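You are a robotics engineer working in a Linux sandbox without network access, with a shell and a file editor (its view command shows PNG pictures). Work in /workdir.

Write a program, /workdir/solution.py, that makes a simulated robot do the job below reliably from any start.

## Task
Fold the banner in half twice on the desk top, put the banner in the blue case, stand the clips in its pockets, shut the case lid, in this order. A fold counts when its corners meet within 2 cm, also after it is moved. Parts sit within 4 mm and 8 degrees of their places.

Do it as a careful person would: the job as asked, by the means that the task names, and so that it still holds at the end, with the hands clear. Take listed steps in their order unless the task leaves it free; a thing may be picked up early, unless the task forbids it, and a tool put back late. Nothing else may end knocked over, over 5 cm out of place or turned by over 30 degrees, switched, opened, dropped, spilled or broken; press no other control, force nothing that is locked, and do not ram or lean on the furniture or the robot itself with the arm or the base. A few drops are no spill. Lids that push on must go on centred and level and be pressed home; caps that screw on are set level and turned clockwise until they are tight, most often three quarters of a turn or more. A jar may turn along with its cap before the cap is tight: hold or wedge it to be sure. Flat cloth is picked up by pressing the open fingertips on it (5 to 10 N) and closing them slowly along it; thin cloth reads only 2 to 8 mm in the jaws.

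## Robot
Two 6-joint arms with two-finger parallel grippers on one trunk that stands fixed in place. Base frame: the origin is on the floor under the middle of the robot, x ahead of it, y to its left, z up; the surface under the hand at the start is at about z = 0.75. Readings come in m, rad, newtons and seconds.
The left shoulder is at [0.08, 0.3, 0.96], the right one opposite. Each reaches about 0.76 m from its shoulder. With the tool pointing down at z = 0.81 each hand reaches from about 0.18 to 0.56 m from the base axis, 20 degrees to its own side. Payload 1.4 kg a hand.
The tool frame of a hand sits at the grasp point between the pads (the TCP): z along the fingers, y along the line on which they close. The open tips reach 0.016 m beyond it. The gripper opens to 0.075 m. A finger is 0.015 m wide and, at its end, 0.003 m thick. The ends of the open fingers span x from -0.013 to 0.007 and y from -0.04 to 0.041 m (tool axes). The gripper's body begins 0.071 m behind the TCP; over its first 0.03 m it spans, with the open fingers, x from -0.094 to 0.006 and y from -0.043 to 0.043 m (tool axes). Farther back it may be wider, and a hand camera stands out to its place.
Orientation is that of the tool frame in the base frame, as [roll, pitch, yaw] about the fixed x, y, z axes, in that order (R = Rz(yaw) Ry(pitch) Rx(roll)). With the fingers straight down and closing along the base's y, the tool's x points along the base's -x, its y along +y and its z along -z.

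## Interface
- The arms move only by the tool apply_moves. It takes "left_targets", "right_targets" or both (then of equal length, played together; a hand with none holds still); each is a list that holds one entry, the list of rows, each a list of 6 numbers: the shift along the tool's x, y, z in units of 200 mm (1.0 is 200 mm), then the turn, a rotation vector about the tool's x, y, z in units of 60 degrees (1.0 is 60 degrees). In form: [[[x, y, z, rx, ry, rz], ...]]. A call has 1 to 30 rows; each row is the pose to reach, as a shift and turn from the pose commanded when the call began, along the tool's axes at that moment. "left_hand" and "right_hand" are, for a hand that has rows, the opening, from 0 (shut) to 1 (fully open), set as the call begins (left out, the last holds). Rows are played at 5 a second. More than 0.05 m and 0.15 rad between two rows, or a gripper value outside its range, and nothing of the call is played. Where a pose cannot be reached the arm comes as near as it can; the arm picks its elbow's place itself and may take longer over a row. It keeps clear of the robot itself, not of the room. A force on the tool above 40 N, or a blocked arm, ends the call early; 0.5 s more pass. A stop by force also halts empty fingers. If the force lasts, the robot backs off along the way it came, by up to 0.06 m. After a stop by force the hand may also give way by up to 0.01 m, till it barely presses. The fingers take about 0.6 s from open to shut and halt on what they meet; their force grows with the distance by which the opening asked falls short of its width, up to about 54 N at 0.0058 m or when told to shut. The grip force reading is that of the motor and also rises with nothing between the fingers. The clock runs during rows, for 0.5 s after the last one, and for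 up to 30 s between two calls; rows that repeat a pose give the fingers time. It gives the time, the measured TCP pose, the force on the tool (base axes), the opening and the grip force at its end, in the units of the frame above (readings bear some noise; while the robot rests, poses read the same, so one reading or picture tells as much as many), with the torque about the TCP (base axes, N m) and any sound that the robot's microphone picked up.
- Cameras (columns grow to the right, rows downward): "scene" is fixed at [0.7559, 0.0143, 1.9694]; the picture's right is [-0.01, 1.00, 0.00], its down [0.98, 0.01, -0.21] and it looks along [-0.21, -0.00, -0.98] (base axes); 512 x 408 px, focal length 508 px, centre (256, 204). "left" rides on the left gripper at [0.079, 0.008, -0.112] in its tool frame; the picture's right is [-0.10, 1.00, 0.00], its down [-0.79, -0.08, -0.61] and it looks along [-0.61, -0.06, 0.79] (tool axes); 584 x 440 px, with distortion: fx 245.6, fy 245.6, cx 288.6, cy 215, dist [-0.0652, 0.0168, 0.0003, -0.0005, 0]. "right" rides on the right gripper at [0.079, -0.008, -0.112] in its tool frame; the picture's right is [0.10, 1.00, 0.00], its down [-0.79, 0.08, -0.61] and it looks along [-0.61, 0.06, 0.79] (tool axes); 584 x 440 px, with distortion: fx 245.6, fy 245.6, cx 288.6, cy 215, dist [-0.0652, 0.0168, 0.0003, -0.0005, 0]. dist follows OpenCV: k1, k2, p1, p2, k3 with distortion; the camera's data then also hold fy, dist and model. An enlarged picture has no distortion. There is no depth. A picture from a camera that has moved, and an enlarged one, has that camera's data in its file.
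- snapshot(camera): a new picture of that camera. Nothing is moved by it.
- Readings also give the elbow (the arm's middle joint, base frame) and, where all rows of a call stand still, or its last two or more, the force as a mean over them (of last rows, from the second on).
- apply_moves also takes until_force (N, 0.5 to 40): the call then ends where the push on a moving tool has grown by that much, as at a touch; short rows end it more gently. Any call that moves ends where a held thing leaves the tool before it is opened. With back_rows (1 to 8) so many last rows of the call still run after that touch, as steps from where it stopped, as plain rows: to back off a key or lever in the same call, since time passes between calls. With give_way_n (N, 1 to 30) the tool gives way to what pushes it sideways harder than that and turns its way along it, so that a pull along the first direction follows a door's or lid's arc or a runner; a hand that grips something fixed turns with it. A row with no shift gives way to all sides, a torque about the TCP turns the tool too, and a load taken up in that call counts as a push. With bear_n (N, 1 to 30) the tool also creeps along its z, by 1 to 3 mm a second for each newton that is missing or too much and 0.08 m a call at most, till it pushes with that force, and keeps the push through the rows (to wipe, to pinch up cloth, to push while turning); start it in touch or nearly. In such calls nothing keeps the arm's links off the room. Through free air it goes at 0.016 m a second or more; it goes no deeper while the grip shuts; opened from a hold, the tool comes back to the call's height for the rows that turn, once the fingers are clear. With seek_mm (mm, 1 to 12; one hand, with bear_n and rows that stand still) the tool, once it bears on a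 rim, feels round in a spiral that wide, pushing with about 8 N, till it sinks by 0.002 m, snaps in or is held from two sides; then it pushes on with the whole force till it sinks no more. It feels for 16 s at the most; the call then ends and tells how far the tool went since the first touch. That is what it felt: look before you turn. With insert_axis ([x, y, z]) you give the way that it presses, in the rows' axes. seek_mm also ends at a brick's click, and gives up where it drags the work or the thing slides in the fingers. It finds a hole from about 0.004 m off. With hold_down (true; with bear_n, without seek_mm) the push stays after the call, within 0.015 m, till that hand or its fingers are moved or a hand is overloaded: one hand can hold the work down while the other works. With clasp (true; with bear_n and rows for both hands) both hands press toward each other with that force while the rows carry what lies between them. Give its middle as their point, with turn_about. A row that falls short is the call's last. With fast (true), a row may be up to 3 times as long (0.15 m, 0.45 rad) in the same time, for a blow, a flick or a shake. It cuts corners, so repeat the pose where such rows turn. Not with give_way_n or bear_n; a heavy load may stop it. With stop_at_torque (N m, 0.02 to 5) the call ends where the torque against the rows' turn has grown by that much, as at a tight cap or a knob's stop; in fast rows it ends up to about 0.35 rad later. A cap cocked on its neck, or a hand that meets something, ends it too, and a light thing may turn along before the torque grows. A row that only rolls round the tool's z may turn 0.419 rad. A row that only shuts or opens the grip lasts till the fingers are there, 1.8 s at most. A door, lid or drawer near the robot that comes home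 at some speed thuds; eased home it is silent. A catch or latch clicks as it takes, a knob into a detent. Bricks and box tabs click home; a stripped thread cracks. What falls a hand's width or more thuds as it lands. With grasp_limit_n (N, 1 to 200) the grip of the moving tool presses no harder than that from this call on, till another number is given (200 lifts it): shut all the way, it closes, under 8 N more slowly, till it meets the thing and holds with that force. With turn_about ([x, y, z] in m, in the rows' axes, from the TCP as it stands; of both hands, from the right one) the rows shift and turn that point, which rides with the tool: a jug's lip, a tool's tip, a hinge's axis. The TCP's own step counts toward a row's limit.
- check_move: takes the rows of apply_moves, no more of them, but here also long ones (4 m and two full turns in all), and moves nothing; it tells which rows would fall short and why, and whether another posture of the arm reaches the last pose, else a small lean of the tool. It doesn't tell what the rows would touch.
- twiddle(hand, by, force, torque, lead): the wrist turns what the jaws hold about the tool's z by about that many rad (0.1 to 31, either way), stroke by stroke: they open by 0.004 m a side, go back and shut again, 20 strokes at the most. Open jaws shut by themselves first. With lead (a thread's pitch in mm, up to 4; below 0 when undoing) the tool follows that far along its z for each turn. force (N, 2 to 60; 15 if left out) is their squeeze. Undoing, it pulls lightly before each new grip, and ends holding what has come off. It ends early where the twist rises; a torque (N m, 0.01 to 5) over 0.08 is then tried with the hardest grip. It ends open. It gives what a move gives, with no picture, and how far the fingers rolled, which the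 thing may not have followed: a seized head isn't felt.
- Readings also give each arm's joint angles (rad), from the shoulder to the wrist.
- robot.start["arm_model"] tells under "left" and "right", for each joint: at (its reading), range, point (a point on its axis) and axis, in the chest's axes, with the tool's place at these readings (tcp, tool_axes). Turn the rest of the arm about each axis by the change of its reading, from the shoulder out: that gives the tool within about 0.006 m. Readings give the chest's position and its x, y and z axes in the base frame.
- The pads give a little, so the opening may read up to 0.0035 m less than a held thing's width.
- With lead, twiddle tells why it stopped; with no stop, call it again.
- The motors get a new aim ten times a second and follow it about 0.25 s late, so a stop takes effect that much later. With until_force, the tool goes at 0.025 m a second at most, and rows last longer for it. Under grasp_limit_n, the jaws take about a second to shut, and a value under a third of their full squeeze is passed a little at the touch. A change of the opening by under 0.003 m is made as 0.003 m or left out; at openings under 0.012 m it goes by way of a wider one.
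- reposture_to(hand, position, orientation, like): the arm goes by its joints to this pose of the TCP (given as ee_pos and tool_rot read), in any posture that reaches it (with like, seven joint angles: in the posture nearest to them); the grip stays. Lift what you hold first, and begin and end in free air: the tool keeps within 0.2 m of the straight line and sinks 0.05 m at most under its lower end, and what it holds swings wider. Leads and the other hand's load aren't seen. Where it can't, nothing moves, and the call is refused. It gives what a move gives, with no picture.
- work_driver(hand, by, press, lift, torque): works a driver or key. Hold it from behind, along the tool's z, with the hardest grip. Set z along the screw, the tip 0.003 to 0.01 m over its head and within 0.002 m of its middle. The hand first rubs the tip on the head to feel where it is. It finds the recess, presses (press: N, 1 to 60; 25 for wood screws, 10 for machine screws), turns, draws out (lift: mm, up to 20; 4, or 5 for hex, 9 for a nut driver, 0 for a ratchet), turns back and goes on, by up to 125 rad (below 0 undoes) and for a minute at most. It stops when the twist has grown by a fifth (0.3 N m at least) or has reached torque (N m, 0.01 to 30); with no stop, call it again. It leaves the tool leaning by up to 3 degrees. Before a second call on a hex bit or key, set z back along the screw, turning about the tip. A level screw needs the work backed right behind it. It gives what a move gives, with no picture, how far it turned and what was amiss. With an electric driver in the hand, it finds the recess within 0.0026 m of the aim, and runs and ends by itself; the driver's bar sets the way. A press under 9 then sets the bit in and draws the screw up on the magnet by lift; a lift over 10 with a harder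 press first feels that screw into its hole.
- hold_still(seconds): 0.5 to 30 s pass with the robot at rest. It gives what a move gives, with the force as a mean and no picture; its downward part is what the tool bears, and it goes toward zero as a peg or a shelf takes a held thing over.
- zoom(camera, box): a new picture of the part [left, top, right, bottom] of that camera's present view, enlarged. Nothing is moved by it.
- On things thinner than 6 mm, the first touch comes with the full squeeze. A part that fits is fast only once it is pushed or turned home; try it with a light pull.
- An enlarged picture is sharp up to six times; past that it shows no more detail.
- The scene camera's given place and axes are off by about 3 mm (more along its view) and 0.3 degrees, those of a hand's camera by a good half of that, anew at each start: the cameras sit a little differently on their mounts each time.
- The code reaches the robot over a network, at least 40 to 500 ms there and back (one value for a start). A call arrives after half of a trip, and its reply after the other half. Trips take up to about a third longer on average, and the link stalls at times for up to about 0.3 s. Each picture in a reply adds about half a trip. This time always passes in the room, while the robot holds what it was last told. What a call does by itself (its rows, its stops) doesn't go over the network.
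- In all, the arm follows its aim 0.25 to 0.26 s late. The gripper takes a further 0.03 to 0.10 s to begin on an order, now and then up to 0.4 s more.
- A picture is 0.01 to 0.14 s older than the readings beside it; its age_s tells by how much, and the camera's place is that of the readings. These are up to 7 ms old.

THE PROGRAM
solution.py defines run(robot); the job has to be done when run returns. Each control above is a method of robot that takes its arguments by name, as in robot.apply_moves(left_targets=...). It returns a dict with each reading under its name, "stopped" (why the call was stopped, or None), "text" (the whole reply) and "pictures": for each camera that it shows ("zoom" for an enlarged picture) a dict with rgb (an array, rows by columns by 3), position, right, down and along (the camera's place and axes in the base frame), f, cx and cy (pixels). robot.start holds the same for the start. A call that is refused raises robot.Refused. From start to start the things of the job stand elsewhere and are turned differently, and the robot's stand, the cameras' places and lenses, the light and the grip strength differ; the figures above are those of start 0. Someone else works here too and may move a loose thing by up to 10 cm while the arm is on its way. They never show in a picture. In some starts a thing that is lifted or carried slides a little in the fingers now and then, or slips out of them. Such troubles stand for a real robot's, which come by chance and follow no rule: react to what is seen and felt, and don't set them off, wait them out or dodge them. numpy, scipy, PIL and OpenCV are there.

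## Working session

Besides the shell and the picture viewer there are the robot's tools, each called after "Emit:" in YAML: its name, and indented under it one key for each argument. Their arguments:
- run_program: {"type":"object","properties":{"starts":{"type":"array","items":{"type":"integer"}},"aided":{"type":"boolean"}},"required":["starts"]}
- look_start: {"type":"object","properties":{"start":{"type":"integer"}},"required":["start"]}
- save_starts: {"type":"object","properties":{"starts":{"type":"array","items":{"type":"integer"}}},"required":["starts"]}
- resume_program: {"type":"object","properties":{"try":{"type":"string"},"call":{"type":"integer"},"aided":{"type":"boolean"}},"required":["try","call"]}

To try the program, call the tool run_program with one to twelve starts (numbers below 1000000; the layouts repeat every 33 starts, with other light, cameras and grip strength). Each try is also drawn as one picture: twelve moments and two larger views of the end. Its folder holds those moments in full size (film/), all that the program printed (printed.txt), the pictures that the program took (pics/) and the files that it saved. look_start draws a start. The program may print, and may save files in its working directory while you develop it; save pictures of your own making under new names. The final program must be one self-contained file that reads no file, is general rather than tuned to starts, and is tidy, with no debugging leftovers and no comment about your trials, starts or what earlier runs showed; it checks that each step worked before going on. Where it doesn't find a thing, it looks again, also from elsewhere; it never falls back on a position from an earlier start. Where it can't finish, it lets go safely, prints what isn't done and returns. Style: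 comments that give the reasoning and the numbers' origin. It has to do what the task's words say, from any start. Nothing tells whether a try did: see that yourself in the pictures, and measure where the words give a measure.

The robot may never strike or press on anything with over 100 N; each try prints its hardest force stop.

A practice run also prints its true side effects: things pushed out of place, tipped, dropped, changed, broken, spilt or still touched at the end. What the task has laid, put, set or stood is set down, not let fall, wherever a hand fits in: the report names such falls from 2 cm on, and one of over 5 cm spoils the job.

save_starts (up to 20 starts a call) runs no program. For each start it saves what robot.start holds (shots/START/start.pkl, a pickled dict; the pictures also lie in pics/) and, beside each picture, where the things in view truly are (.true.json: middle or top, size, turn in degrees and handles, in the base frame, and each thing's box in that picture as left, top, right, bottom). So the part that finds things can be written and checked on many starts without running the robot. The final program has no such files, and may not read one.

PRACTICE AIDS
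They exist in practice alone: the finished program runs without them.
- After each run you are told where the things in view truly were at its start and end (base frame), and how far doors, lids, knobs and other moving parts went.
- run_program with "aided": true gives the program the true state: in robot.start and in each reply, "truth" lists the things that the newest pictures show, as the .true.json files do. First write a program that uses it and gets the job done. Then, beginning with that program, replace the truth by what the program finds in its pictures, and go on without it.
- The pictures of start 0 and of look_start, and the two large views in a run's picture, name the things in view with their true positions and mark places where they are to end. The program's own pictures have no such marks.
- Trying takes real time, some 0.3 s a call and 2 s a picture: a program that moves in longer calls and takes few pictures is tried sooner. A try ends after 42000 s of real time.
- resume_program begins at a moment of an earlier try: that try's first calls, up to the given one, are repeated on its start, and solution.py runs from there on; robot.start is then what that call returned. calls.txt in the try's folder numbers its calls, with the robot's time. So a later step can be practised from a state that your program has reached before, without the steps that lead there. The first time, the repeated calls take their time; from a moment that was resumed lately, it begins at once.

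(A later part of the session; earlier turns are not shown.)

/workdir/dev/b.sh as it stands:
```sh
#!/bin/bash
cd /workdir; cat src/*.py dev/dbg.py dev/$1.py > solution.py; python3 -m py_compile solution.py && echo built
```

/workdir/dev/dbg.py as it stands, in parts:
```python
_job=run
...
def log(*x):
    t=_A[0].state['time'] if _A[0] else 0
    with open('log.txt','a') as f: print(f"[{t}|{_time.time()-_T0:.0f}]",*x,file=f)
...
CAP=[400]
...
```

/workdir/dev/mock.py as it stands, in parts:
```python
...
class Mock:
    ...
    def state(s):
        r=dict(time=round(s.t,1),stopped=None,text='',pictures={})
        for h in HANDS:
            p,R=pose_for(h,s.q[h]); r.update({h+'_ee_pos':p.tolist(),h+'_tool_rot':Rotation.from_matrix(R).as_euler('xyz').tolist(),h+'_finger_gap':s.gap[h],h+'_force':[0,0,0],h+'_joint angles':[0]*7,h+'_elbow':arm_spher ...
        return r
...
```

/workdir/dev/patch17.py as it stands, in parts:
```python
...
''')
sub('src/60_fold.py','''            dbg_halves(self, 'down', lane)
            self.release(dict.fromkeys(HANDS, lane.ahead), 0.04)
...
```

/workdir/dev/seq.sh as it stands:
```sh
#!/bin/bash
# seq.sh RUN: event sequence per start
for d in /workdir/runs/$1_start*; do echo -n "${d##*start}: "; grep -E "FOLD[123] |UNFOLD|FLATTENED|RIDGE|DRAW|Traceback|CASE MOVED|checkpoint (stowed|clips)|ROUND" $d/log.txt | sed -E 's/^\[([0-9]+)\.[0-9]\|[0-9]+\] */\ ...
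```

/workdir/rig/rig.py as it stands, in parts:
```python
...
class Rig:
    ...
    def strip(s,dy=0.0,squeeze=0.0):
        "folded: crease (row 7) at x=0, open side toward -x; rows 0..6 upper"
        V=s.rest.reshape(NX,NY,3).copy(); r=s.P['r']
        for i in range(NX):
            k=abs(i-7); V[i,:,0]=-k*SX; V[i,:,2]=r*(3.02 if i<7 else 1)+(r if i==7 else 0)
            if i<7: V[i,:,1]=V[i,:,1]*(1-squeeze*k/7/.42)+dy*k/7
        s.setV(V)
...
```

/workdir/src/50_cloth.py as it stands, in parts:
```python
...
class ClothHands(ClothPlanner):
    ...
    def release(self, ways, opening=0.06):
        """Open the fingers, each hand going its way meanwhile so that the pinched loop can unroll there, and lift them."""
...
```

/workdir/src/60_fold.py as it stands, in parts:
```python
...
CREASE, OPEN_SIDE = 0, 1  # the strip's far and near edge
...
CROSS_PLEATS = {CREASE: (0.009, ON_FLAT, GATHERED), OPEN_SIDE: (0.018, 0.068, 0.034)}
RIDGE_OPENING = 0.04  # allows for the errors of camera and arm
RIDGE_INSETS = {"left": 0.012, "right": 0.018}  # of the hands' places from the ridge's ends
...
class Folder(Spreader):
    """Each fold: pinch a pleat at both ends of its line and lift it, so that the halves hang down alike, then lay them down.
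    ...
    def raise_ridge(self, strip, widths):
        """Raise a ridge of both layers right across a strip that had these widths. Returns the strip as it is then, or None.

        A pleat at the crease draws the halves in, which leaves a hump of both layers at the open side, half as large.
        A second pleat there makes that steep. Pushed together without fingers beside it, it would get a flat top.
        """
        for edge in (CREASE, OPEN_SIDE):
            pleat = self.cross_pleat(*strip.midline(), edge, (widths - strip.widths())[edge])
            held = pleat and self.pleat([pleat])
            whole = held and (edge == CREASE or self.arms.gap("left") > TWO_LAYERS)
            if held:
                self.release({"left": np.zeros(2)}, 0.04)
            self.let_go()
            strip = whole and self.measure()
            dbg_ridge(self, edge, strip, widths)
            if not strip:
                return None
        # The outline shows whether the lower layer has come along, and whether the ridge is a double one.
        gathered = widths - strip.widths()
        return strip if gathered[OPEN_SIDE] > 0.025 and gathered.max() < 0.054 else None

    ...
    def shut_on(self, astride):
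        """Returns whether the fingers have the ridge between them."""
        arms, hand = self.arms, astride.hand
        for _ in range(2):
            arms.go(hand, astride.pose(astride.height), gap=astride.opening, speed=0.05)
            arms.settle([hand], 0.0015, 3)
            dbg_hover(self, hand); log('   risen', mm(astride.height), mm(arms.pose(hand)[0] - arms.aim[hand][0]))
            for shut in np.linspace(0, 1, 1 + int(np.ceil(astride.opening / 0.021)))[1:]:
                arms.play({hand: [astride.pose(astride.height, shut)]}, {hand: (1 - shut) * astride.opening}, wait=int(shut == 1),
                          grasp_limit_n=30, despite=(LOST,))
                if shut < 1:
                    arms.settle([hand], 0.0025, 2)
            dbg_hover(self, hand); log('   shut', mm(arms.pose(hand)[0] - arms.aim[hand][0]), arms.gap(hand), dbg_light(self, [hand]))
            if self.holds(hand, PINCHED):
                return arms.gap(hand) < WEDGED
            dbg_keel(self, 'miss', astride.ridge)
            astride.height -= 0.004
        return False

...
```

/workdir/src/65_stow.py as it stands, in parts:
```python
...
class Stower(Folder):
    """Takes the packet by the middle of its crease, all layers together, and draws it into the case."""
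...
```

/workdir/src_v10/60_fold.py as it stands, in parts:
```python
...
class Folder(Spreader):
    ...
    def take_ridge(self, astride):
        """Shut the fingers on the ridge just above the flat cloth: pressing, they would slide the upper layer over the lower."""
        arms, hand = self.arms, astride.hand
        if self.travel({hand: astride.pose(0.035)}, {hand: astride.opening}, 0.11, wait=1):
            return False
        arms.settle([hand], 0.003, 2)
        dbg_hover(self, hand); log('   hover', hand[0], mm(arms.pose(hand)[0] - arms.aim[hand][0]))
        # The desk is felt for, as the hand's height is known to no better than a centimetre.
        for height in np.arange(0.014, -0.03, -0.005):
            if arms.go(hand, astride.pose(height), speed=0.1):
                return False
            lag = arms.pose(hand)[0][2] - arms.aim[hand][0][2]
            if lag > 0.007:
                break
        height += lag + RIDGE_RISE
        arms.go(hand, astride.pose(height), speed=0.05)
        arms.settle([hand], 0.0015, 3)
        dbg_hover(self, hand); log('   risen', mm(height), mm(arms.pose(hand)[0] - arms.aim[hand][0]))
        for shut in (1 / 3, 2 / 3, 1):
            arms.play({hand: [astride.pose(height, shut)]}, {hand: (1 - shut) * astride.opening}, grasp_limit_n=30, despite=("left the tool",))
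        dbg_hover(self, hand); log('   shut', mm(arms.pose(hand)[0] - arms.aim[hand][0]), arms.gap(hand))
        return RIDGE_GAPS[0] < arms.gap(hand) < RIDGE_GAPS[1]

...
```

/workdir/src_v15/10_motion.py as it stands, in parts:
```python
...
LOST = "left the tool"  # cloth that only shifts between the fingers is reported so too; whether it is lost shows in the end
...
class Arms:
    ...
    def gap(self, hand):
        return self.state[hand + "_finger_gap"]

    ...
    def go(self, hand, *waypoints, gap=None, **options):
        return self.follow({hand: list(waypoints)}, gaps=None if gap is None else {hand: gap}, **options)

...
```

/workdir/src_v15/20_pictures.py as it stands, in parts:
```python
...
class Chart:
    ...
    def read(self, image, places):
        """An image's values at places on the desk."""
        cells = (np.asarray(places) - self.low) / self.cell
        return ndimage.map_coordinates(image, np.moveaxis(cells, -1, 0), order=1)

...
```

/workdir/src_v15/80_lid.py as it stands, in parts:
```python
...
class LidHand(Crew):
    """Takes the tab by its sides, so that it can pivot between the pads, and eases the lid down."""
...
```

```bash
cd /workdir; for d in runs/051_* ; do grep -E -B3 "keel rid0" $d/log.txt | grep -E "pleat l|keel rid0" | sed -E "s/^\[([0-9]+)[^]]*\] pleat l/${d##*start} \1/; s/^\[[^]]*\] *keel rid0//; s/\[0, 0\]//; s/tilt 0.//; s/\[[56][0-9],3[0-9]\] //" | paste - - ; done | cut -c1-230
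```

```text
66 585 [507,140] yaw 1 0  press 1,-0,1 shut -6,1,0 risen 1,1,3 nipped 1,3,7 gap 0.0018 	 [[-2,202,1],[-1,200,2],[-1,-196,5],[-2,-203,1]]  seen [39,10]
66 715 [514,149] yaw 2 0  press -0,0,0 shut 3,-1,0 risen 1,0,1 nipped 0,-2,1 gap 0.0022 	 [[-2,199,1],[0,197,2],[-1,-196,3],[-2,-199,1]]  seen [37,18]
68 352 [502,158] yaw 1 0  press 2,-1,2 shut -6,0,1 risen 1,2,3 nipped 1,2,3 gap 0.002 	 [[1,200,1],[1,195,7],[-1,-202,2],[1,-202,1]]  seen [37,14]
68 412 [516,173] yaw 1 0  press -0,0,1 shut -4,1,1 risen 0,1,4 nipped 0,1,4 gap 0.0022 	 [[-1,194,1],[2,196,7],[-3,-196,2],[5,-201,2]]  seen [40,13]
70 432 [499,19] yaw 0 1  press 2,-1,-1 shut -4,1,-1 risen -0,-0,1 nipped -1,-1,2 gap 0.0022 	 [[-5,-192,2],[-5,-196,1],[-5,198,1],[-2,188,3]]  seen [33,21]
76 599 [498,188] yaw 1 0  press 1,-0,-0 shut -5,-0,-1 risen -1,-1,-1 nipped 0,0,1 gap 0.0023 	 [[0,199,1],[1,196,1],[3,-200,1],[4,-193,13]]  seen [32,16]
76 696 [506,197] yaw 0 0  press 1,1,-1 shut 5,0,-1 risen 0,1,-1 nipped 0,0,-1 gap 0.0026 	 [[0,200,1],[0,196,1],[6,-199,1],[4,-189,13]]  seen [36,16]
76 760 [514,204] yaw -1 0  press -0,1,-1 shut -4,1,-1 risen -0,1,1 nipped -0,-0,1 gap 0.002 	 [[0,197,1],[-2,192,1],[4,-195,1],[3,-183,13]]  seen [58,22]
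79 493 [490,250] yaw 0 0  press 1,-0,1 shut -6,0,1 risen -0,0,-1 nipped -0,0,-1 gap 0.0022 	 [[-1,202,4],[1,196,1],[1,-202,1],[3,-193,2]]  seen [28,18]
81 458 [508,207] yaw 2 0  press 0,1,-1 shut -5,1,-1 risen 1,1,-0 nipped 1,2,0 gap 0.002 	 [[0,-194,8],[-2,-190,4],[4,205,1],[3,192,13]]  seen [42,21]
82 286 [500,-31] yaw 1 3  press -2,1,3 shut -1,-8,3 risen -1,-1,0 nipped -0,-1,2 gap 0.0023 	 [[-1,198,1],[-3,192,1],[0,-193,2],[-1,-194,1]]  seen [30,23]
86 477 [501,178] yaw 2 0  press -2,2,-1 shut 7,1,-2 risen -0,1,1 nipped 0,1,-0 gap 0.0022 	 [[-1,202,1],[-3,202,2],[0,-201,17],[5,-195,10]]  seen [33,11]
86 540 [512,186] yaw 2 0  press -1,1,-1 shut 2,-0,-2 risen -0,0,0 nipped 0,1,-1 gap 0.0022 	 [[-3,190,1],[-4,198,1],[-4,-192,3],[18,-196,8]]  seen [39,15]
86 599 [520,194] yaw 1 0  press -1,1,-1 shut -5,1,-1 risen 0,1,-0 nipped -1,1,-1 gap 0.0023 	 [[-4,187,1],[-2,199,1],[-4,-191,1],[22,-196,8]]  seen [39,13]
88 395 [503,181] yaw -1 0  press -2,1,0 shut 4,0,-1 risen -0,0,-0 nipped -1,-1,2 gap 0.0021 	 [[-2,198,1],[-2,190,2],[-5,-201,2],[-3,-199,1]]  seen [34,18]
93 440 [512,180] yaw 1 0  press 3,0,2 shut -5,1,2 risen 1,-0,2 nipped 1,1,4 gap 0.002 	 [[-1,196,2],[-1,196,1],[2,-201,1],[0,-194,1]]  seen [36,20]
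```

```bash
cd /workdir; cat > dev/patch19.py <<'EOF'
def sub(f,a,b):
    s=open(f).read(); assert s.count(a)==1,(f,a,s.count(a)); open(f,'w').write(s.replace(a,b))
sub('src/60_fold.py','''            if held:
                self.release({"left": np.zeros(2)}, 0.04)
''','''            if held and edge == CREASE:
                point, axes = self.arms.aim["left"]
                self.arms.go("left", (point + np.append(RIDGE_PULL * strip.ahead, 0), axes), speed=0.05, despite=(LOST,))
            if held:
                self.release({"left": np.zeros(2)}, 0.04)
''')
sub('src/60_fold.py','''RIDGE_OPENING = 0.04''','''RIDGE_PULL = 0.007  # drawn away by the pleat at the crease, the halves lag and close in at the open side by about as much
RIDGE_OPENING = 0.04''')
sub('src/60_fold.py',''', arms.gap(hand), dbg_light(self, [hand]))''',''', arms.gap(hand))''')
EOF
python3 dev/patch19.py
cat >> dev/dbg.py <<'EOF'

def dbg_light(s,hands): return ''
EOF
cat > dev/e27.py <<'EOF'
_ls=Folder.lies_square
def _ls2(s,lane):
    r=_ls(s,lane); first=not getattr(s,'had_f2',0); s.had_f2=1
    if r and first and s.arms.state['time']<680: log('FORCED'); return False
    return r
Folder.lies_square=_ls2
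def main(robot):
    CAP[0]=1300
    _job(robot)
EOF
cat > dev/e28.py <<'EOF'
def main(robot):
    CAP[0]=1300
    Stower.pack=lambda s,k:None; LidHand.shut_lid=lambda s:None
    _job(robot)
EOF
ls shots | tr '\n' ' '
```

```text
0 1 10 11 12 13 14 15 16 17 18 19 2 20 21 22 23 24 25 26 27 28 29 3 30 31 32 4 5 6 7 8 9 
```

Emit:
save_starts:
  starts: [82]

```text
shots/82: start.pkl, pics/000_scene.true.json, pics/000_right.true.json, pics/000_left.true.json
```

```bash
cd /workdir; dev/b.sh e28; python3 dev/mock.py 82 6 | grep -E "clips at case|seated|Stopped|banner is|Trace|Error|MOCK" | cut -c1-160 | tail -22; dev/b.sh e27; FAILS=1 CLOTH=1 timeout 400 python3 dev/mock.py 7 3 | grep -E "ROUND|FOLD|FORCED|STOWED|Stopped|banner is|Trace|Error|MOCK|keel rid|pleat" | cut -c1-170 | head -30
```

```text
built
The banner is folded and in the case, the clips stand in the pockets, and the lid is shut.
[31.8|7] clips at case [] veiled [] []
[61.1|9]   seated 0.09 [-1.9  1. ] 0 0.8
[63.2|10]   seated 0.09 [-1.8  1. ] -1 0.79
[63.2|10] clips at case [0.09] veiled [] []
[109.8|13]   seated 0.03 [-1.5  0.9] 0 0.78
[111.9|14]   seated 0.09 [-1.9  1.1] -1 0.79
[111.9|14]   seated 0.03 [-1.5  1.4] 0 0.75
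[111.9|14] clips at case [0.09, 0.03] veiled [] []
[157.3|17]   seated -0.03 [-0.7  1.2] 0 0.8
[159.4|18]   seated 0.09 [-1.9  1.1] -1 0.79
[159.4|18]   seated 0.03 [-1.5  1.4] 0 0.75
[159.4|18] clips at case [-0.03, 0.09, 0.03] veiled [-0.03] []
[207.0|22]   seated -0.09 [-0.   0.2] 0 0.78
[209.1|23]   seated 0.09 [-1.9  1.1] -1 0.79
[209.1|23]   seated 0.03 [-1.5  1.4] 0 0.75
[209.1|23] clips at case [-0.03, -0.09, 0.09, 0.03] veiled [-0.03, -0.09] []
built
Stopped, as the banner is not to be seen on the desk. Not done: fold the banner twice and put it in the case; stand the clips in the pockets; shut the lid.
[20.6|4] ROUND turn True back
[32.6|5] pleat l [343,335] yaw 90 tilt 0.0 [60,36]  press -0,-0,-20 shut -0,-0,-20 risen 0,-0,0 nipped 0,-0,0 gap 0.003 
[32.6|5] pleat r [341,-85] yaw 90 tilt 0.0 [60,36]  press 0,0,-20 shut 0,0,-20 risen 0,-0,-0 nipped 0,-0,-0 gap 0.003 
[50.2|8] MOCK stage 3 lane [35,453] 0.0
[69.4|14] pleat l [443,347] yaw 90 tilt 0.0 [60,36]  press -0,-0,-20 shut -0,-0,-20 risen 0,-0,0 nipped 0,-0,0 gap 0.003 
[69.4|14] pleat r [444,-73] yaw 90 tilt 0.0 [60,36]  press -0,-0,-20 shut -0,-0,-20 risen 0,-0,0 nipped 0,-0,0 gap 0.003 
[87.8|15] FOLD1 true 0 True top-bottom l,r ['[0,0,0]', '[0,0,0]'] [[0,-208,4],[0,-208,4],[-1,212,4],[-1,212,4]]
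[99.7|15] pleat l [505,136] yaw -0 tilt 0.0 [60,36]  press -0,-0,-20 shut -0,-0,-20 risen 0,1,-1 nipped 0,1,-1 gap 0.003 
[106.4|15]   keel rid0 [[1,-200,4],[1,-200,4],[0,200,4],[0,200,4]] [0, 0] seen [21,22]
[118.0|16] pleat l [352,138] yaw -0 tilt 0.0 [46,12]  press -0,-0,-20 shut -0,-0,-20 risen 0,0,-0 nipped 0,0,-0 gap 0.003 
[123.8|16]   keel rid1 [[1,-192,4],[1,-192,4],[0,192,4],[0,192,4]] [0, 0] seen [36,38]
[135.1|16] MOCK low right 0.749
[136.0|16] MOCK low right 0.744
[136.9|16] MOCK low right 0.748
[158.6|17] FOLD1 true 0 True top-bottom l,r ['[0,0,0]', '[0,0,0]'] [[0,-208,4],[0,-208,4],[-1,212,4],[-1,212,4]]
[170.5|17] pleat l [505,136] yaw -0 tilt 0.0 [60,36]  press -0,-0,-20 shut -0,-0,-20 risen 0,1,-1 nipped 0,1,-1 gap 0.003 
[177.2|17]   keel rid0 [[1,-200,4],[1,-200,4],[0,200,4],[0,200,4]] [0, 0] seen [21,22]
[188.8|17] pleat l [352,138] yaw -0 tilt 0.0 [46,12]  press -0,-0,-20 shut -0,-0,-20 risen 0,0,0 nipped 0,0,0 gap 0.003 
[194.6|18]   keel rid1 [[1,-192,4],[1,-192,4],[0,192,4],[0,192,4]] [0, 0] seen [36,38]
[205.9|18] MOCK low right 0.749
[206.8|18] MOCK low right 0.744
[207.7|18] MOCK low right 0.748
[222.4|18] MOCK low left 0.749
[226.2|18] MOCK low left 0.75
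[227.1|18] MOCK low left 0.744
[227.1|18] MOCK low left 0.744
[266.9|23]    FOLD2 150 tail -1 0 [[0,-74,4],[0,-74,4],[0,-74,4],[0,-74,4]]
[266.9|23] FORCED
[271.3|23] UNFOLD False
```

```bash
cd /workdir; rm -rf src_v16; cp -r src src_v16; dev/b.sh e27
```

```text
built
```

Emit:
run_program:
  starts: [115,112,123,121,105,103,99,101,119,102,111,108]
  aided: true

```text
start 115: the program ran to its end; ended at 1303 s after 696 calls; force stops 0; side effects: banner is still touched; picture: runs/053_start115/film.png
truly, at the start (base frame, m): banner middle [0.549, -0.15, 0.768], its own corners [[0.43, -0.039, 0.76], [0.481, -0.119, 0.752], [0.619, -0.169, 0.751], [0.628, -0.154, 0.779]], 30% lying open; desk top top [0.535, -0.19, 0.75], turned -90.0 degrees; banner case top [0.466, -0.515, 0.754], turned -90.0 degrees; orange banner clip middle [0.374, 0.218, 0.765], turned 79.0 degrees; orange banner clip middle [0.294, 0.238, 0.765], turned 21.0 degrees; orange banner clip middle [0.278, 0.095, 0.765], turned -92.0 degrees; orange banner clip middle [0.437, 0.115, 0.765], turned 17.0 degrees; case lid middle [0.601, -0.515, 0.924], turned to 105.0 degrees (shut 0.0, open 105.0); blue case middle [0.435, -0.515, 0.772], turned -90.0 degrees; sheet of paper middle [0.42, 0.622, 0.75], its own corners [[0.533, 0.765, 0.75], [0.323, 0.776, 0.75], [0.307, 0.479, 0.75], [0.517, 0.468, 0.75]], 100% lying open; sheet of paper middle [0.505, 0.653, 0.751], its own corners [[0.66, 0.559, 0.75], [0.646, 0.768, 0.75], [0.35, 0.747, 0.751], [0.364, 0.538, 0.751]], 100% lying open; wipes canister middle [0.795, 0.492, 0.963], turned 57.0 degrees
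truly, at the end (base frame, m): banner middle [0.397, -0.203, 0.8], its own corners [[0.424, -0.212, 0.751], [0.367, 0.004, 0.751], [0.285, -0.302, 0.751], [0.378, -0.352, 0.95]], 38% lying open; desk top top [0.535, -0.19, 0.75], turned -90.0 degrees; banner case top [0.466, -0.515, 0.754], turned -90.0 degrees; orange banner clip middle [0.374, 0.218, 0.765], turned 79.0 degrees; orange banner clip middle [0.294, 0.239, 0.765], turned 21.0 degrees; orange banner clip middle [0.426, 0.273, 0.765], turned -4.0 degrees; orange banner clip middle [0.496, 0.272, 0.765], turned -3.0 degrees; case lid middle [0.601, -0.515, 0.924], turned to 105.0 degrees (shut 0.0, open 105.0); blue case middle [0.435, -0.515, 0.772], turned -90.0 degrees
truly, parts that move: case lid turns from 0 (shut) to 105 (open) degrees: 105 at the start, 105 to 105 on the way, 105 at the end; right cable flap turns from 0 (shut) to 100 (open) degrees: -0 at the start, -0 to -0 on the way, -0 at the end

start 112: the program ran to its end; ended at 1303 s after 794 calls; force stops 1, the hardest at 40 N; side effects: none; picture: runs/053_start112/film.png
truly, at the start (base frame, m): banner middle [0.577, 0.269, 0.772], its own corners [[0.463, 0.358, 0.768], [0.511, 0.295, 0.751], [0.641, 0.271, 0.751], [0.55, 0.27, 0.801]], 23% lying open; desk top top [0.535, 0.21, 0.75], turned -90.0 degrees; banner case top [0.466, -0.115, 0.754], turned -90.0 degrees; orange banner clip middle [0.415, 0.672, 0.765], turned 101.0 degrees; orange banner clip middle [0.465, 0.528, 0.765], turned 62.0 degrees; orange banner clip middle [0.305, 0.642, 0.765], turned 136.0 degrees; orange banner clip middle [0.424, 0.595, 0.765], turned -1.0 degrees; case lid middle [0.601, -0.115, 0.924], turned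 to 105.0 degrees (shut 0.0, open 105.0); blue case middle [0.435, -0.115, 0.772], turned -90.0 degrees; place card middle [0.35, -0.64, 0.751], turned -85.0 degrees
truly, at the end (base frame, m): banner middle [0.437, 0.254, 0.753], its own corners [[0.38, 0.449, 0.751], [0.377, 0.445, 0.751], [0.363, 0.072, 0.751], [0.376, 0.057, 0.751]], 47% lying open; desk top top [0.535, 0.21, 0.75], turned -90.0 degrees; banner case top [0.466, -0.115, 0.754], turned -90.0 degrees; orange banner clip middle [0.415, 0.672, 0.765], turned 101.0 degrees; orange banner clip middle [0.544, 0.661, 0.765], turned 37.0 degrees; orange banner clip middle [0.305, 0.643, 0.765], turned 136.0 degrees; orange banner clip middle [0.479, 0.658, 0.765], turned 42.0 degrees; case lid middle [0.601, -0.115, 0.924], turned to 105.0 degrees (shut 0.0, open 105.0); blue case middle [0.435, -0.115, 0.772], turned -90.0 degrees; right cable flap middle [0.842, 0.451, 0.752], turned to -0.0 degrees (shut 0.0, open 100.0)
truly, parts that move: case lid turns from 0 (shut) to 105 (open) degrees: 105 at the start, 105 to 105 on the way, 105 at the end; right cable flap turns from 0 (shut) to 100 (open) degrees: -0 at the start, -0 to -0 on the way, -0 at the end

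start 123: the program ran to its end; ended at 1302 s after 880 calls; force stops 0; side effects: none; picture: runs/053_start123/film.png
truly, at the start (base frame, m): banner middle [0.439, 0.193, 0.768], its own corners [[0.354, 0.311, 0.776], [0.39, 0.231, 0.752], [0.498, 0.137, 0.751], [0.498, 0.192, 0.751]], 26% lying open; desk top top [0.485, 0.16, 0.75], turned -90.0 degrees; banner case top [0.416, -0.165, 0.754], turned -90.0 degrees; orange banner clip middle [0.589, 0.512, 0.765], turned 33.0 degrees; orange banner clip middle [0.233, 0.399, 0.765], turned -40.0 degrees; orange banner clip middle [0.422, 0.415, 0.765], turned -89.0 degrees; orange banner clip middle [0.348, 0.501, 0.765], turned 169.0 degrees; case lid middle [0.551, -0.165, 0.924], turned to 105.0 degrees (shut 0.0, open 105.0); blue case middle [0.385, -0.165, 0.772], turned -90.0 degrees; place card middle [0.3, -0.69, 0.751], turned -85.0 degrees; right cable flap middle [0.792, 0.401, 0.752], turned to -0.0 degrees (shut 0.0, open 100.0)
truly, at the end (base frame, m): banner middle [0.434, 0.329, 0.752], its own corners [[0.32, 0.542, 0.751], [0.485, 0.509, 0.751], [0.482, 0.125, 0.755], [0.301, 0.13, 0.751]], 78% lying open; desk top top [0.485, 0.16, 0.75], turned -90.0 degrees; banner case top [0.416, -0.166, 0.754], turned -90.0 degrees; orange banner clip middle [0.465, 0.627, 0.765], turned 39.0 degrees; orange banner clip middle [0.257, 0.621, 0.765], turned 59.0 degrees; orange banner clip middle [0.395, 0.627, 0.765], turned -136.0 degrees; orange banner clip middle [0.327, 0.624, 0.765], turned -129.0 degrees; case lid middle [0.552, -0.167, 0.924], turned to 105.0 degrees (shut 0.0, open 105.0); blue case middle [0.386, -0.166, 0.772], turned -90.0 degrees; right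 cable flap middle [0.792, 0.401, 0.752], turned to -0.0 degrees (shut 0.0, open 100.0)
truly, parts that move: case lid turns from 0 (shut) to 105 (open) degrees: 105 at the start, 105 to 105 on the way, 105 at the end; right cable flap turns from 0 (shut) to 100 (open) degrees: -0 at the start, -0 to -0 on the way, -0 at the end; back leaf of the table 9 card turns from 0 (shut) to 180 (open) degrees: -0 at the start, -0 to -0 on the way, -0 at the end

start 121: the program ran to its end; ended at 1089 s after 600 calls; force stops 0; side effects: none; picture: runs/053_start121/film.png
truly, at the start (base frame, m): banner middle [0.576, 0.241, 0.776], its own corners [[0.449, 0.252, 0.764], [0.527, 0.222, 0.751], [0.679, 0.235, 0.751], [0.529, 0.251, 0.796]], 20% lying open; desk top top [0.585, 0.11, 0.75], turned -90.0 degrees; banner case top [0.516, -0.215, 0.754], turned -90.0 degrees; orange banner clip middle [0.548, 0.368, 0.765], turned -28.0 degrees; orange banner clip middle [0.51, 0.431, 0.765], turned 24.0 degrees; orange banner clip middle [0.391, 0.423, 0.765], turned 112.0 degrees; orange banner clip middle [0.683, 0.386, 0.765], turned 155.0 degrees; case lid middle [0.651, -0.215, 0.924], turned to 105.0 degrees (shut 0.0, open 105.0); blue case middle [0.485, -0.215, 0.772], turned -90.0 degrees; sheet of paper middle [0.47, 0.922, 0.75], its own corners [[0.583, 1.065, 0.75], [0.373, 1.076, 0.75], [0.357, 0.779, 0.75], [0.567, 0.768, 0.75]], 100% lying open
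truly, at the end (base frame, m): desk top top [0.585, 0.11, 0.75], turned -90.0 degrees; banner case top [0.516, -0.215, 0.754], turned -90.0 degrees; orange banner clip middle [0.389, -0.126, 0.769], turned -91.0 degrees; case lid middle [0.483, -0.215, 0.797], turned to -0.0 degrees (shut 0.0, open 105.0); place card middle [0.4, -0.74, 0.751], turned -85.0 degrees
truly, parts that move: case lid turns from 0 (shut) to 105 (open) degrees: 105 at the start, -0 to 105 on the way, -0 at the end; right cable flap turns from 0 (shut) to 100 (open) degrees: -0 at the start, -0 to -0 on the way, -0 at the end
The banner is folded and in the case, the clips stand in the pockets, and the lid is shut.

start 105: the program ran to its end; ended at 1304 s after 841 calls; force stops 0; side effects: banner is still touched; picture: runs/053_start105/film.png
truly, at the start (base frame, m): banner middle [0.586, 0.134, 0.766], its own corners [[0.461, 0.215, 0.751], [0.523, 0.143, 0.752], [0.676, 0.11, 0.751], [0.687, 0.161, 0.754]], 29% lying open; desk top top [0.535, 0.06, 0.75], turned -90.0 degrees; banner case top [0.466, -0.265, 0.754], turned -90.0 degrees; orange banner clip middle [0.454, 0.322, 0.765], turned 140.0 degrees; orange banner clip middle [0.333, 0.47, 0.765], turned 138.0 degrees; orange banner clip middle [0.721, 0.351, 0.765], turned -114.0 degrees; orange banner clip middle [0.581, 0.269, 0.765], turned 169.0 degrees; case lid middle [0.601, -0.265, 0.924], turned to 105.0 degrees (shut 0.0, open 105.0); blue case middle [0.435, -0.265, 0.772], turned -90.0 degrees
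truly, at the end (base frame, m): banner middle [0.489, 0.242, 0.756], its own corners [[0.457, 0.094, 0.752], [0.584, 0.032, 0.751], [0.334, 0.319, 0.751], [0.567, 0.433, 0.783]], 51% lying open; desk top top [0.535, 0.06, 0.75], turned -90.0 degrees; banner case top [0.466, -0.266, 0.754], turned -90.0 degrees; orange banner clip middle [0.333, 0.47, 0.765], turned 138.0 degrees; orange banner clip middle [0.721, 0.351, 0.765], turned -114.0 degrees; case lid middle [0.602, -0.266, 0.924], turned to 105.0 degrees (shut 0.0, open 105.0); right cable flap middle [0.842, 0.301, 0.752], turned to -0.0 degrees (shut 0.0, open 100.0); blue case middle [0.435, -0.265, 0.772], turned -90.0 degrees; table sign middle [0.939, 0.53, 0.804], turned 113.0 degrees; power bank middle [0.854, 0.691, 0.917], turned 47.0 degrees; wipes canister middle [0.795, 0.742, 0.963], turned 57.0 degrees
truly, parts that move: case lid turns from 0 (shut) to 105 (open) degrees: 105 at the start, 105 to 105 on the way, 105 at the end; right cable flap turns from 0 (shut) to 100 (open) degrees: -0 at the start, -0 to -0 on the way, -0 at the end

start 103: the program ran to its end; ended at 1065 s after 691 calls; force stops 0; side effects: none; picture: runs/053_start103/film.png
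truly, at the start (base frame, m): banner middle [0.518, 0.002, 0.77], its own corners [[0.384, 0.037, 0.776], [0.457, -0.007, 0.75], [0.636, -0.019, 0.751], [0.621, 0.103, 0.752]], 25% lying open; desk top top [0.585, -0.14, 0.75], turned -90.0 degrees; banner case top [0.516, -0.465, 0.754], turned -90.0 degrees; orange banner clip middle [0.538, 0.104, 0.765], turned 60.0 degrees; orange banner clip middle [0.405, 0.137, 0.765], turned 7.0 degrees; orange banner clip middle [0.371, 0.272, 0.765], turned 7.0 degrees; orange banner clip middle [0.447, 0.213, 0.765], turned -106.0 degrees; case lid middle [0.651, -0.465, 0.924], turned to 105.0 degrees (shut 0.0, open 105.0); blue case middle [0.485, -0.465, 0.772], turned -90.0 degrees; sheet of paper middle [0.47, 0.672, 0.75], its own corners [[0.583, 0.815, 0.75], [0.373, 0.826, 0.75], [0.357, 0.529, 0.75], [0.567, 0.518, 0.75]], 100% lying open; sheet of paper middle [0.555, 0.703, 0.751], its own corners [[0.71, 0.609, 0.75], [0.696, 0.818, 0.75], [0.4, 0.797, 0.751], [0.414, 0.588, 0.751]], 100% lying open
truly, at the end (base frame, m): desk top top [0.585, -0.14, 0.75], turned -90.0 degrees; banner case top [0.516, -0.465, 0.754], turned -90.0 degrees; orange banner clip middle [0.389, -0.554, 0.769], turned -91.0 degrees; case lid middle [0.483, -0.465, 0.797], turned to -0.0 degrees (shut 0.0, open 105.0); blue case middle [0.485, -0.465, 0.772], turned -90.0 degrees; sheet of paper middle [0.47, 0.672, 0.75], its own corners [[0.583, 0.815, 0.75], [0.373, 0.826, 0.75], [0.357, 0.529, 0.75], [0.567, 0.518, 0.75]], 100% lying open
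truly, parts that move: case lid turns from 0 (shut) to 105 (open) degrees: 105 at the start, -0 to 105 on the way, -0 at the end; right cable flap turns from 0 (shut) to 100 (open) degrees: -0 at the start, -0 to -0 on the way, -0 at the end
The banner is folded and in the case, the clips stand in the pockets, and the lid is shut.

start 99: the program ran to its end; ended at 1301 s after 816 calls; force stops 0; side effects: banner is still touched; picture: runs/053_start99/film.png
truly, at the start (base frame, m): banner middle [0.558, 0.104, 0.769], its own corners [[0.41, 0.13, 0.774], [0.492, 0.093, 0.751], [0.665, 0.091, 0.751], [0.648, 0.201, 0.751]], 28% lying open; desk top top [0.535, 0.01, 0.75], turned -90.0 degrees; banner case top [0.466, -0.315, 0.754], turned -90.0 degrees; orange banner clip middle [0.506, 0.49, 0.765], turned -175.0 degrees; orange banner clip middle [0.563, 0.251, 0.765], turned 34.0 degrees; orange banner clip middle [0.606, 0.327, 0.765], turned -106.0 degrees; orange banner clip middle [0.433, 0.323, 0.765], turned -97.0 degrees; case lid middle [0.601, -0.315, 0.924], turned to 105.0 degrees (shut 0.0, open 105.0); blue case middle [0.435, -0.315, 0.772], turned -90.0 degrees
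truly, at the end (base frame, m): banner middle [0.248, 0.091, 1.045], its own corners [[0.228, 0.274, 0.981], [0.272, 0.244, 1.059], [0.203, -0.121, 1.013], [0.263, -0.004, 0.973]], 25% lying open; desk top top [0.535, 0.01, 0.75], turned -90.0 degrees; banner case top [0.466, -0.315, 0.754], turned -90.0 degrees; orange banner clip middle [0.506, 0.49, 0.765], turned -175.0 degrees; orange banner clip middle [0.435, 0.471, 0.765], turned 23.0 degrees; orange banner clip middle [0.365, 0.467, 0.765], turned -152.0 degrees; orange banner clip middle [0.297, 0.463, 0.765], turned -145.0 degrees; case lid middle [0.601, -0.315, 0.924], turned to 105.0 degrees (shut 0.0, open 105.0); blue case middle [0.435, -0.315, 0.772], turned -90.0 degrees
truly, parts that move: case lid turns from 0 (shut) to 105 (open) degrees: 105 at the start, 105 to 105 on the way, 105 at the end; right cable flap turns from 0 (shut) to 100 (open) degrees: -0 at the start, -0 to -0 on the way, -0 at the end; canister flap turns from 0 (shut) to 130 (open) degrees: -0 at the start, -0 to -0 on the way, -0 at the end

start 101: the program ran to its end; ended at 766 s after 547 calls; force stops 0; side effects: none; picture: runs/053_start101/film.png
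truly, at the start (base frame, m): banner middle [0.403, 0.177, 0.772], its own corners [[0.264, 0.204, 0.766], [0.35, 0.17, 0.751], [0.477, 0.211, 0.751], [0.357, 0.166, 0.805]], 22% lying open; desk top top [0.485, 0.06, 0.75], turned -90.0 degrees; banner case top [0.416, -0.265, 0.754], turned -90.0 degrees; orange banner clip middle [0.333, 0.458, 0.765], turned 155.0 degrees; orange banner clip middle [0.248, 0.49, 0.765], turned 132.0 degrees; orange banner clip middle [0.393, 0.419, 0.765], turned -73.0 degrees; orange banner clip middle [0.65, 0.471, 0.765], turned 80.0 degrees; case lid middle [0.551, -0.265, 0.924], turned to 105.0 degrees (shut 0.0, open 105.0); blue case middle [0.385, -0.265, 0.772], turned -90.0 degrees; sheet of paper middle [0.37, 0.872, 0.75], its own corners [[0.483, 1.015, 0.75], [0.273, 1.026, 0.75], [0.257, 0.729, 0.75], [0.467, 0.718, 0.75]], 100% lying open; sheet of paper middle [0.455, 0.903, 0.751], its own corners [[0.61, 0.809, 0.75], [0.596, 1.018, 0.75], [0.3, 0.997, 0.751], [0.314, 0.788, 0.751]], 100% lying open
truly, at the end (base frame, m): banner middle [0.404, 0.188, 0.751], its own corners [[0.487, 0.394, 0.754], [0.265, 0.392, 0.758], [0.265, -0.021, 0.751], [0.503, 0.0, 0.763]], 88% lying open; desk top top [0.485, 0.06, 0.75], turned -90.0 degrees; orange banner clip middle [0.45, 0.519, 0.765], turned -150.0 degrees; orange banner clip middle [0.248, 0.49, 0.765], turned 132.0 degrees; orange banner clip middle [0.377, 0.514, 0.765], turned -145.0 degrees; orange banner clip middle [0.65, 0.471, 0.765], turned 80.0 degrees; case lid middle [0.327, -0.603, 0.803], turned to 2.6 degrees (shut 0.0, open 105.0); blue case middle [0.329, -0.603, 0.772], turned -96.0 degrees; place card middle [0.284, -0.831, 0.751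], turned -94.0 degrees
truly, parts that move: case lid turns from 0 (shut) to 105 (open) degrees: 105 at the start, 2.6 to 105 on the way, 2.6 at the end; right cable flap turns from 0 (shut) to 100 (open) degrees: -0 at the start, -0 to -0 on the way, -0 at the end
Stopped, as the open case is not to be seen. Not done: fold the banner twice and put it in the case; stand the clips in the pockets; shut the lid.

start 119: the program ran to its end; ended at 1300 s after 914 calls; force stops 0; side effects: banner is still touched; picture: runs/053_start119/film.png
truly, at the start (base frame, m): banner middle [0.461, 0.183, 0.771], its own corners [[0.351, 0.272, 0.754], [0.389, 0.2, 0.752], [0.55, 0.16, 0.751], [0.448, 0.22, 0.81]], 23% lying open; desk top top [0.535, 0.11, 0.75], turned -90.0 degrees; banner case top [0.466, -0.215, 0.754], turned -90.0 degrees; orange banner clip middle [0.3, 0.326, 0.765], turned 21.0 degrees; orange banner clip middle [0.523, 0.462, 0.765], turned -13.0 degrees; orange banner clip middle [0.525, 0.529, 0.765], turned 118.0 degrees; orange banner clip middle [0.346, 0.585, 0.765], turned -177.0 degrees; case lid middle [0.601, -0.215, 0.924], turned to 105.0 degrees (shut 0.0, open 105.0); blue case middle [0.435, -0.215, 0.772], turned -90.0 degrees; sheet of paper middle [0.42, 0.922, 0.75], its own corners [[0.533, 1.065, 0.75], [0.323, 1.076, 0.75], [0.307, 0.779, 0.75], [0.517, 0.768, 0.75]], 100% lying open
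truly, at the end (base frame, m): banner middle [0.441, 0.183, 0.753], its own corners [[0.31, 0.396, 0.751], [0.524, 0.383, 0.759], [0.519, -0.029, 0.758], [0.299, -0.015, 0.757]], 84% lying open; desk top top [0.535, 0.11, 0.75], turned -90.0 degrees; banner case top [0.466, -0.215, 0.754], turned -90.0 degrees; orange banner clip middle [0.415, 0.574, 0.765], turned 38.0 degrees; orange banner clip middle [0.346, 0.585, 0.765], turned -177.0 degrees; case lid middle [0.601, -0.215, 0.924], turned to 105.0 degrees (shut 0.0, open 105.0); blue case middle [0.435, -0.215, 0.772], turned -90.0 degrees; right cable flap middle [0.842, 0.351, 0.752], turned to -0.0 degrees (shut 0.0, open 100.0); table sign middle [0.939, 0.58, 0.804], turned 113.0 degrees
truly, parts that move: case lid turns from 0 (shut) to 105 (open) degrees: 105 at the start, 105 to 105 on the way, 105 at the end; right cable flap turns from 0 (shut) to 100 (open) degrees: -0 at the start, -0 to -0 on the way, -0 at the end; earbud case lid turns from 0 (shut) to 100 (open) degrees: -0 at the start, -0 to -0 on the way, -0 at the end

start 102: the program ran to its end; ended at 522 s after 351 calls; force stops 0; side effects: none; picture: runs/053_start102/film.png
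truly, at the start (base frame, m): banner middle [0.485, 0.092, 0.773], its own corners [[0.355, 0.111, 0.76], [0.431, 0.087, 0.751], [0.589, 0.081, 0.751], [0.458, 0.128, 0.796]], 23% lying open; desk top top [0.535, 0.01, 0.75], turned -90.0 degrees; banner case top [0.466, -0.315, 0.754], turned -90.0 degrees; orange banner clip middle [0.365, 0.334, 0.765], turned -121.0 degrees; orange banner clip middle [0.458, 0.289, 0.765], turned -152.0 degrees; orange banner clip middle [0.317, 0.443, 0.765], turned 8.0 degrees; orange banner clip middle [0.527, 0.344, 0.765], turned 117.0 degrees; case lid middle [0.601, -0.315, 0.924], turned to 105.0 degrees (shut 0.0, open 105.0); blue case middle [0.435, -0.315, 0.772], turned -90.0 degrees
truly, at the end (base frame, m): banner middle [0.43, 0.131, 0.754], its own corners [[0.332, 0.294, 0.752], [0.337, 0.291, 0.751], [0.384, -0.059, 0.751], [0.374, -0.048, 0.752]], 45% lying open; desk top top [0.535, 0.01, 0.75], turned -90.0 degrees; banner case top [0.466, -0.315, 0.754], turned -90.0 degrees; orange banner clip middle [0.38, 0.463, 0.765], turned -153.0 degrees; orange banner clip middle [0.571, 0.482, 0.765], turned -156.0 degrees; orange banner clip middle [0.317, 0.443, 0.765], turned 8.0 degrees; orange banner clip middle [0.454, 0.464, 0.765], turned -157.0 degrees; case lid middle [0.601, -0.315, 0.924], turned to 105.0 degrees (shut 0.0, open 105.0); blue case middle [0.435, -0.315, 0.772], turned -90.0 degrees
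truly, parts that move: case lid turns from 0 (shut) to 105 (open) degrees: 105 at the start, 105 to 105 on the way, 105 at the end; right cable flap turns from 0 (shut) to 100 (open) degrees: -0 at the start, -0 to -0 on the way, -0 at the end
Stopped, as the left arm is blocked. Not done: fold the banner twice and put it in the case; stand the clips in the pockets; shut the lid.

start 111: the program ran to its end; ended at 1302 s after 813 calls; force stops 0; side effects: banner clip0 is still touched; picture: runs/053_start111/film.png
truly, at the start (base frame, m): banner middle [0.479, 0.157, 0.77], its own corners [[0.416, 0.285, 0.763], [0.43, 0.184, 0.752], [0.534, 0.08, 0.751], [0.601, 0.16, 0.773]], 26% lying open; desk top top [0.485, 0.06, 0.75], turned -90.0 degrees; banner case top [0.416, -0.265, 0.754], turned -90.0 degrees; orange banner clip middle [0.68, 0.359, 0.765], turned -88.0 degrees; orange banner clip middle [0.418, 0.354, 0.765], turned -57.0 degrees; orange banner clip middle [0.539, 0.441, 0.765], turned 163.0 degrees; orange banner clip middle [0.262, 0.31, 0.765], turned -105.0 degrees; case lid middle [0.551, -0.265, 0.924], turned to 105.0 degrees (shut 0.0, open 105.0); blue case middle [0.385, -0.265, 0.772], turned -90.0 degrees; right cable flap middle [0.792, 0.301, 0.752], turned to -0.0 degrees (shut 0.0, open 100.0)
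truly, at the end (base frame, m): banner middle [0.419, -0.259, 0.757], its own corners [[0.346, -0.17, 0.756], [0.346, -0.171, 0.764], [0.336, -0.172, 0.755], [0.339, -0.168, 0.755]], 26% lying open; desk top top [0.485, 0.06, 0.75], turned -90.0 degrees; banner case top [0.416, -0.265, 0.754], turned -90.0 degrees; orange banner clip middle [0.287, -0.176, 0.79], turned -91.0 degrees; orange banner clip middle [0.288, -0.296, 0.769], turned -90.0 degrees; orange banner clip middle [0.288, -0.236, 0.769], turned 90.0 degrees; orange banner clip middle [0.288, -0.356, 0.769], turned 90.0 degrees; case lid middle [0.551, -0.265, 0.924], turned to 105.0 degrees (shut 0.0, open 105.0); blue case middle [0.385, -0.265, 0.772], turned -90.0 degrees
truly, parts that move: case lid turns from 0 (shut) to 105 (open) degrees: 105 at the start, 105 to 105 on the way, 105 at the end; right cable flap turns from 0 (shut) to 100 (open) degrees: -0 at the start, -0 to -0 on the way, -0 at the end

start 108: the program ran to its end; ended at 1096 s after 758 calls; force stops 1, the hardest at 40 N; side effects: none; picture: runs/053_start108/film.png
truly, at the start (base frame, m): banner middle [0.587, 0.07, 0.774], its own corners [[0.455, 0.103, 0.768], [0.529, 0.078, 0.752], [0.637, 0.088, 0.81], [0.567, 0.111, 0.809]], 21% lying open; desk top top [0.535, 0.01, 0.75], turned -90.0 degrees; banner case top [0.466, -0.315, 0.754], turned -90.0 degrees; orange banner clip middle [0.661, 0.209, 0.765], turned 169.0 degrees; orange banner clip middle [0.349, 0.489, 0.765], turned -37.0 degrees; orange banner clip middle [0.275, 0.29, 0.765], turned -124.0 degrees; orange banner clip middle [0.415, 0.363, 0.765], turned 25.0 degrees; case lid middle [0.601, -0.315, 0.924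], turned to 105.0 degrees (shut 0.0, open 105.0); blue case middle [0.435, -0.315, 0.772], turned -90.0 degrees
truly, at the end (base frame, m): desk top top [0.535, 0.01, 0.75], turned -90.0 degrees; banner case top [0.467, -0.314, 0.754], turned -90.0 degrees; orange banner clip middle [0.339, -0.403, 0.769], turned -90.0 degrees; case lid middle [0.434, -0.314, 0.797], turned to -0.0 degrees (shut 0.0, open 105.0); blue case middle [0.436, -0.314, 0.772], turned -90.0 degrees
truly, parts that move: case lid turns from 0 (shut) to 105 (open) degrees: 105 at the start, -0 to 105 on the way, -0 at the end; right cable flap turns from 0 (shut) to 100 (open) degrees: -0 at the start, -0 to -0 on the way, -0 at the end; right latch of the clear box turns from 0 (shut) to 158 (open) degrees: 158 at the start, 158 to 158 on the way, 158 at the end; earbud case lid turns from 0 (shut) to 100 (open) degrees: -0 at the start, -0 to -0 on the way, -0 at the end
The banner is folded and in the case, the clips stand in the pockets, and the lid is shut.
```

```bash
cd /workdir; sed -i 's/FOLD\[123\] |UNFOLD/FOLD[123] |FORCED|UNFOLD/' dev/seq.sh; dev/seq.sh 053
```

```text
101: 60 D- back;t+ back;258 F1 8+;295 RIDGE 1 not held;309 F1 6+;flat;347 RIDGE 1 not held;361 F1 7+;flat;403 RIDGE 1 not held;417 F1 8+;flat;U+;556 CASE MOVED [-56,-338] -6;t- back;t- front;t- back;
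102: 95 D- front;t+ back;t+ back;t- back;t- front;417 F1 9+;
103: 85 D- front;256 D+ front;t+ back;t+ back;t+ front;t+ front;t+ back;677 F1 6+;802 F2 150 tail 10 11;828 F3 8+;828 stowed 535;1024 clips 661;
105: 73 D- front;t+ front;288 F1 14+;418 F2 153 tail 10 19;418 FORCED;U-;423 D+ back;514 D- back;554 D+ back;t+ front;t+ back;t+ front;922 F1 6+;971 RIDGE 1 not held;985 F1 6+;flat;1033 RIDGE 1 not held;1047 F1 6+;flat;1102 RIDGE 1 not held;1116 F1 15-;flat;U+;1141 D+ back;
108: 83 D- back;t+ back;276 F1 8+;396 F2 152 tail 12 14;396 FORCED;U-;401 D+ front;t- front;t+ back;721 F1 6+;841 F2 148 tail 11 9;862 F3 6+;862 stowed 604;1060 clips 730;
111: 89 D- front;t- front;t+ back;387 F1 5+;524 F2 149 tail 7 10;524 FORCED;U-;529 D+ front;t+ back;t- front;t+ back;891 F1 74+;936 RIDGE 1 not held;950 F1 75+;flat;1080 F2 151 tail 12 13;1102 F3 13+;1102 stowed 699;
112: 70 D- back;265 D+ back;427 D- back;t+ front;t- front;t- front;t- front;t- front;t- front;726 D- front;t- back;t- back;t- back;1107 F1 not laid;U-;t- front;t+ back;1251 F1 4+;1298 RIDGE 1 not held;
115: 85 D- front;t+ back;380 F1 12+;413 RIDGE 0 not held;428 F1 11+;flat;461 RIDGE 0 not held;476 F1 7+;flat;508 RIDGE 0 not held;524 F1 7+;flat;U+;552 D+ front;653 D- front;t- back;t+ front;t+ back;992 F1 9+;1025 RIDGE 0 not held;1041 F1 9+;flat;1079 RIDGE 0 not held;1095 F1 9+;flat;1125 RIDGE 0 not held;1141 F1 10+;flat;U+;
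119: 63 D- front;t- back;t+ front;358 F1 13+;469 F2 149 tail 10 15;469 FORCED;U-;474 D+ back;562 D- back;t- back;t- front;t- back;t+ front;916 F1 13+;955 RIDGE 1 not held;969 F1 20-;flat;1002 RIDGE 1 not held;1015 F1 22-;flat;1054 RIDGE 1 not held;1067 F1 24-;flat;U+;t- front;t- back;t+ front;
121: 155 D- back;t+ front;t+ front;t+ back;587 F1 9+;737 F2 148 tail -1 8;763 F3 8+;763 stowed 424;1042 clips 571;
123: 94 D- back;267 D+ front;t- back;t- back;t- back;t- back;t- back;t+ front;652 D- back;t+ front;t+ front;t- front;t- front;t- front;t- front;947 D- front;t+ back;t- front;t- front;t- front;t+ back;
99: 86 D- front;t+ back;300 F1 11+;432 F2 149 tail 12 12;432 FORCED;U-;437 D+ front;t+ front;t- back;t+ front;t+ back;886 F1 6+;976 F1 13-;flat;1068 F1 18-;flat;1119 RIDGE 1 not held;1133 F1 22-;flat;U+;1183 D+ back;
```

```bash
cd /workdir; awk -F'[][|]' '$2>425 && $2<600' runs/053_start101/log.txt | sed -E 's/\|[0-9]+\]/]/' | cut -c1-330 | head -40
```

```text
[431.4] pleat l [416,387] yaw 88 tilt 0.0 [60,36]  press -2,0,0 shut 24,-0,0 risen -1,0,-0 nipped -0,-0,0 gap 0.0022 
[431.4] pleat r [417,-13] yaw 91 tilt 0.0 [60,36]  press -0,-1,2 shut -22,-3,3 risen 1,1,-0 nipped 1,1,-3 gap 0.004 
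[446.2]    single ['[3,2,39,39]']
[449.2] trailing r exp [360,-35] off [-91,105] from holder 261 2.1
[461.6] pinch r [269,70] ang 94 yaw 141 tilt 0.0 askew 0  press -0,-1,4 shut 38,-3,4 up 24,-2,22 gap 0.0022
[468.9] taut 390
[468.9]    taut ['[3,3,38,39]', '[41,42,17,9]']
[479.2]    single ['[36,38,15,8]']
[482.3] trailing l exp [360,95] off [17,-27] from holder 322 0.8
[489.6] STOP row 1 (left hand): the held thing left the tool
[493.8] pinch l [377,68] ang 91 yaw 25 tilt 0.0 askew 0  press -2,2,1 shut 25,4,1 up 23,-1,22 gap 0.0022
[501.3] taut 422
[501.3]    taut ['[22,1,37,44]', '[36,43,17,9]']
[513.9]    single ['[22,1,39,47]']
[517.0] trailing r exp [360,-35] off [-9,-19] from holder 369 0.3
[528.1] pinch r [351,-54] ang 86 yaw -3 tilt 0.0 askew 0  press -3,-0,1 shut 22,-4,1 up 26,0,26 gap 0.0022
[538.3] taut 489
[538.3]    taut ['[25,1,38,50]', '[36,49,26,0]']
[538.3] lane [315,193] 0.0 cost 4.8
[544.0]    shaken [[4,-16,-19],[0,0,0],[-5,-32,-21],[1,-47,-1]] [251,381,261,360]
[551.8] upper right striped right 0.18
[556.1] TIGHT ROUTE right -0.009 0.006
[556.1] CASE MOVED [-56,-338] -6
[559.6] trailing r exp [367,107] off [-11,26] from holder 363 0.5
[571.0] pinch r [357,133] ang 87 yaw 102 tilt 0.3 askew 0  press 0,2,7 shut 21,9,6 up 25,4,38 gap 0.0
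[582.1] pinch r [357,133] ang 87 yaw 102 tilt 0.3 askew 0  press 0,0,7 shut 28,5,6 up 30,-0,12 gap 0.0022
[582.1] STOP row 14 (left hand): the arm was blocked ([0.2386, 0.2651, 1.0779], [-0.8, -0.9, -4.4], [0.07, -0.48, 0.0, 1.8, 1.4, 1.52, 0.3], 14, [1.46, -0.84, -1.73, 0.16, -0.4, -0.26])
[591.0] taut 362
[591.0]    taut ['[24,1,36,45]', '[46,37,1,24]']
[591.0] lane [265,158] 0.0 cost 1.0
[597.4]    shaken [[0,4,-24],[0,0,0],[1,-35,-2],[1,-36,-26]] [243,347,243,400]
```

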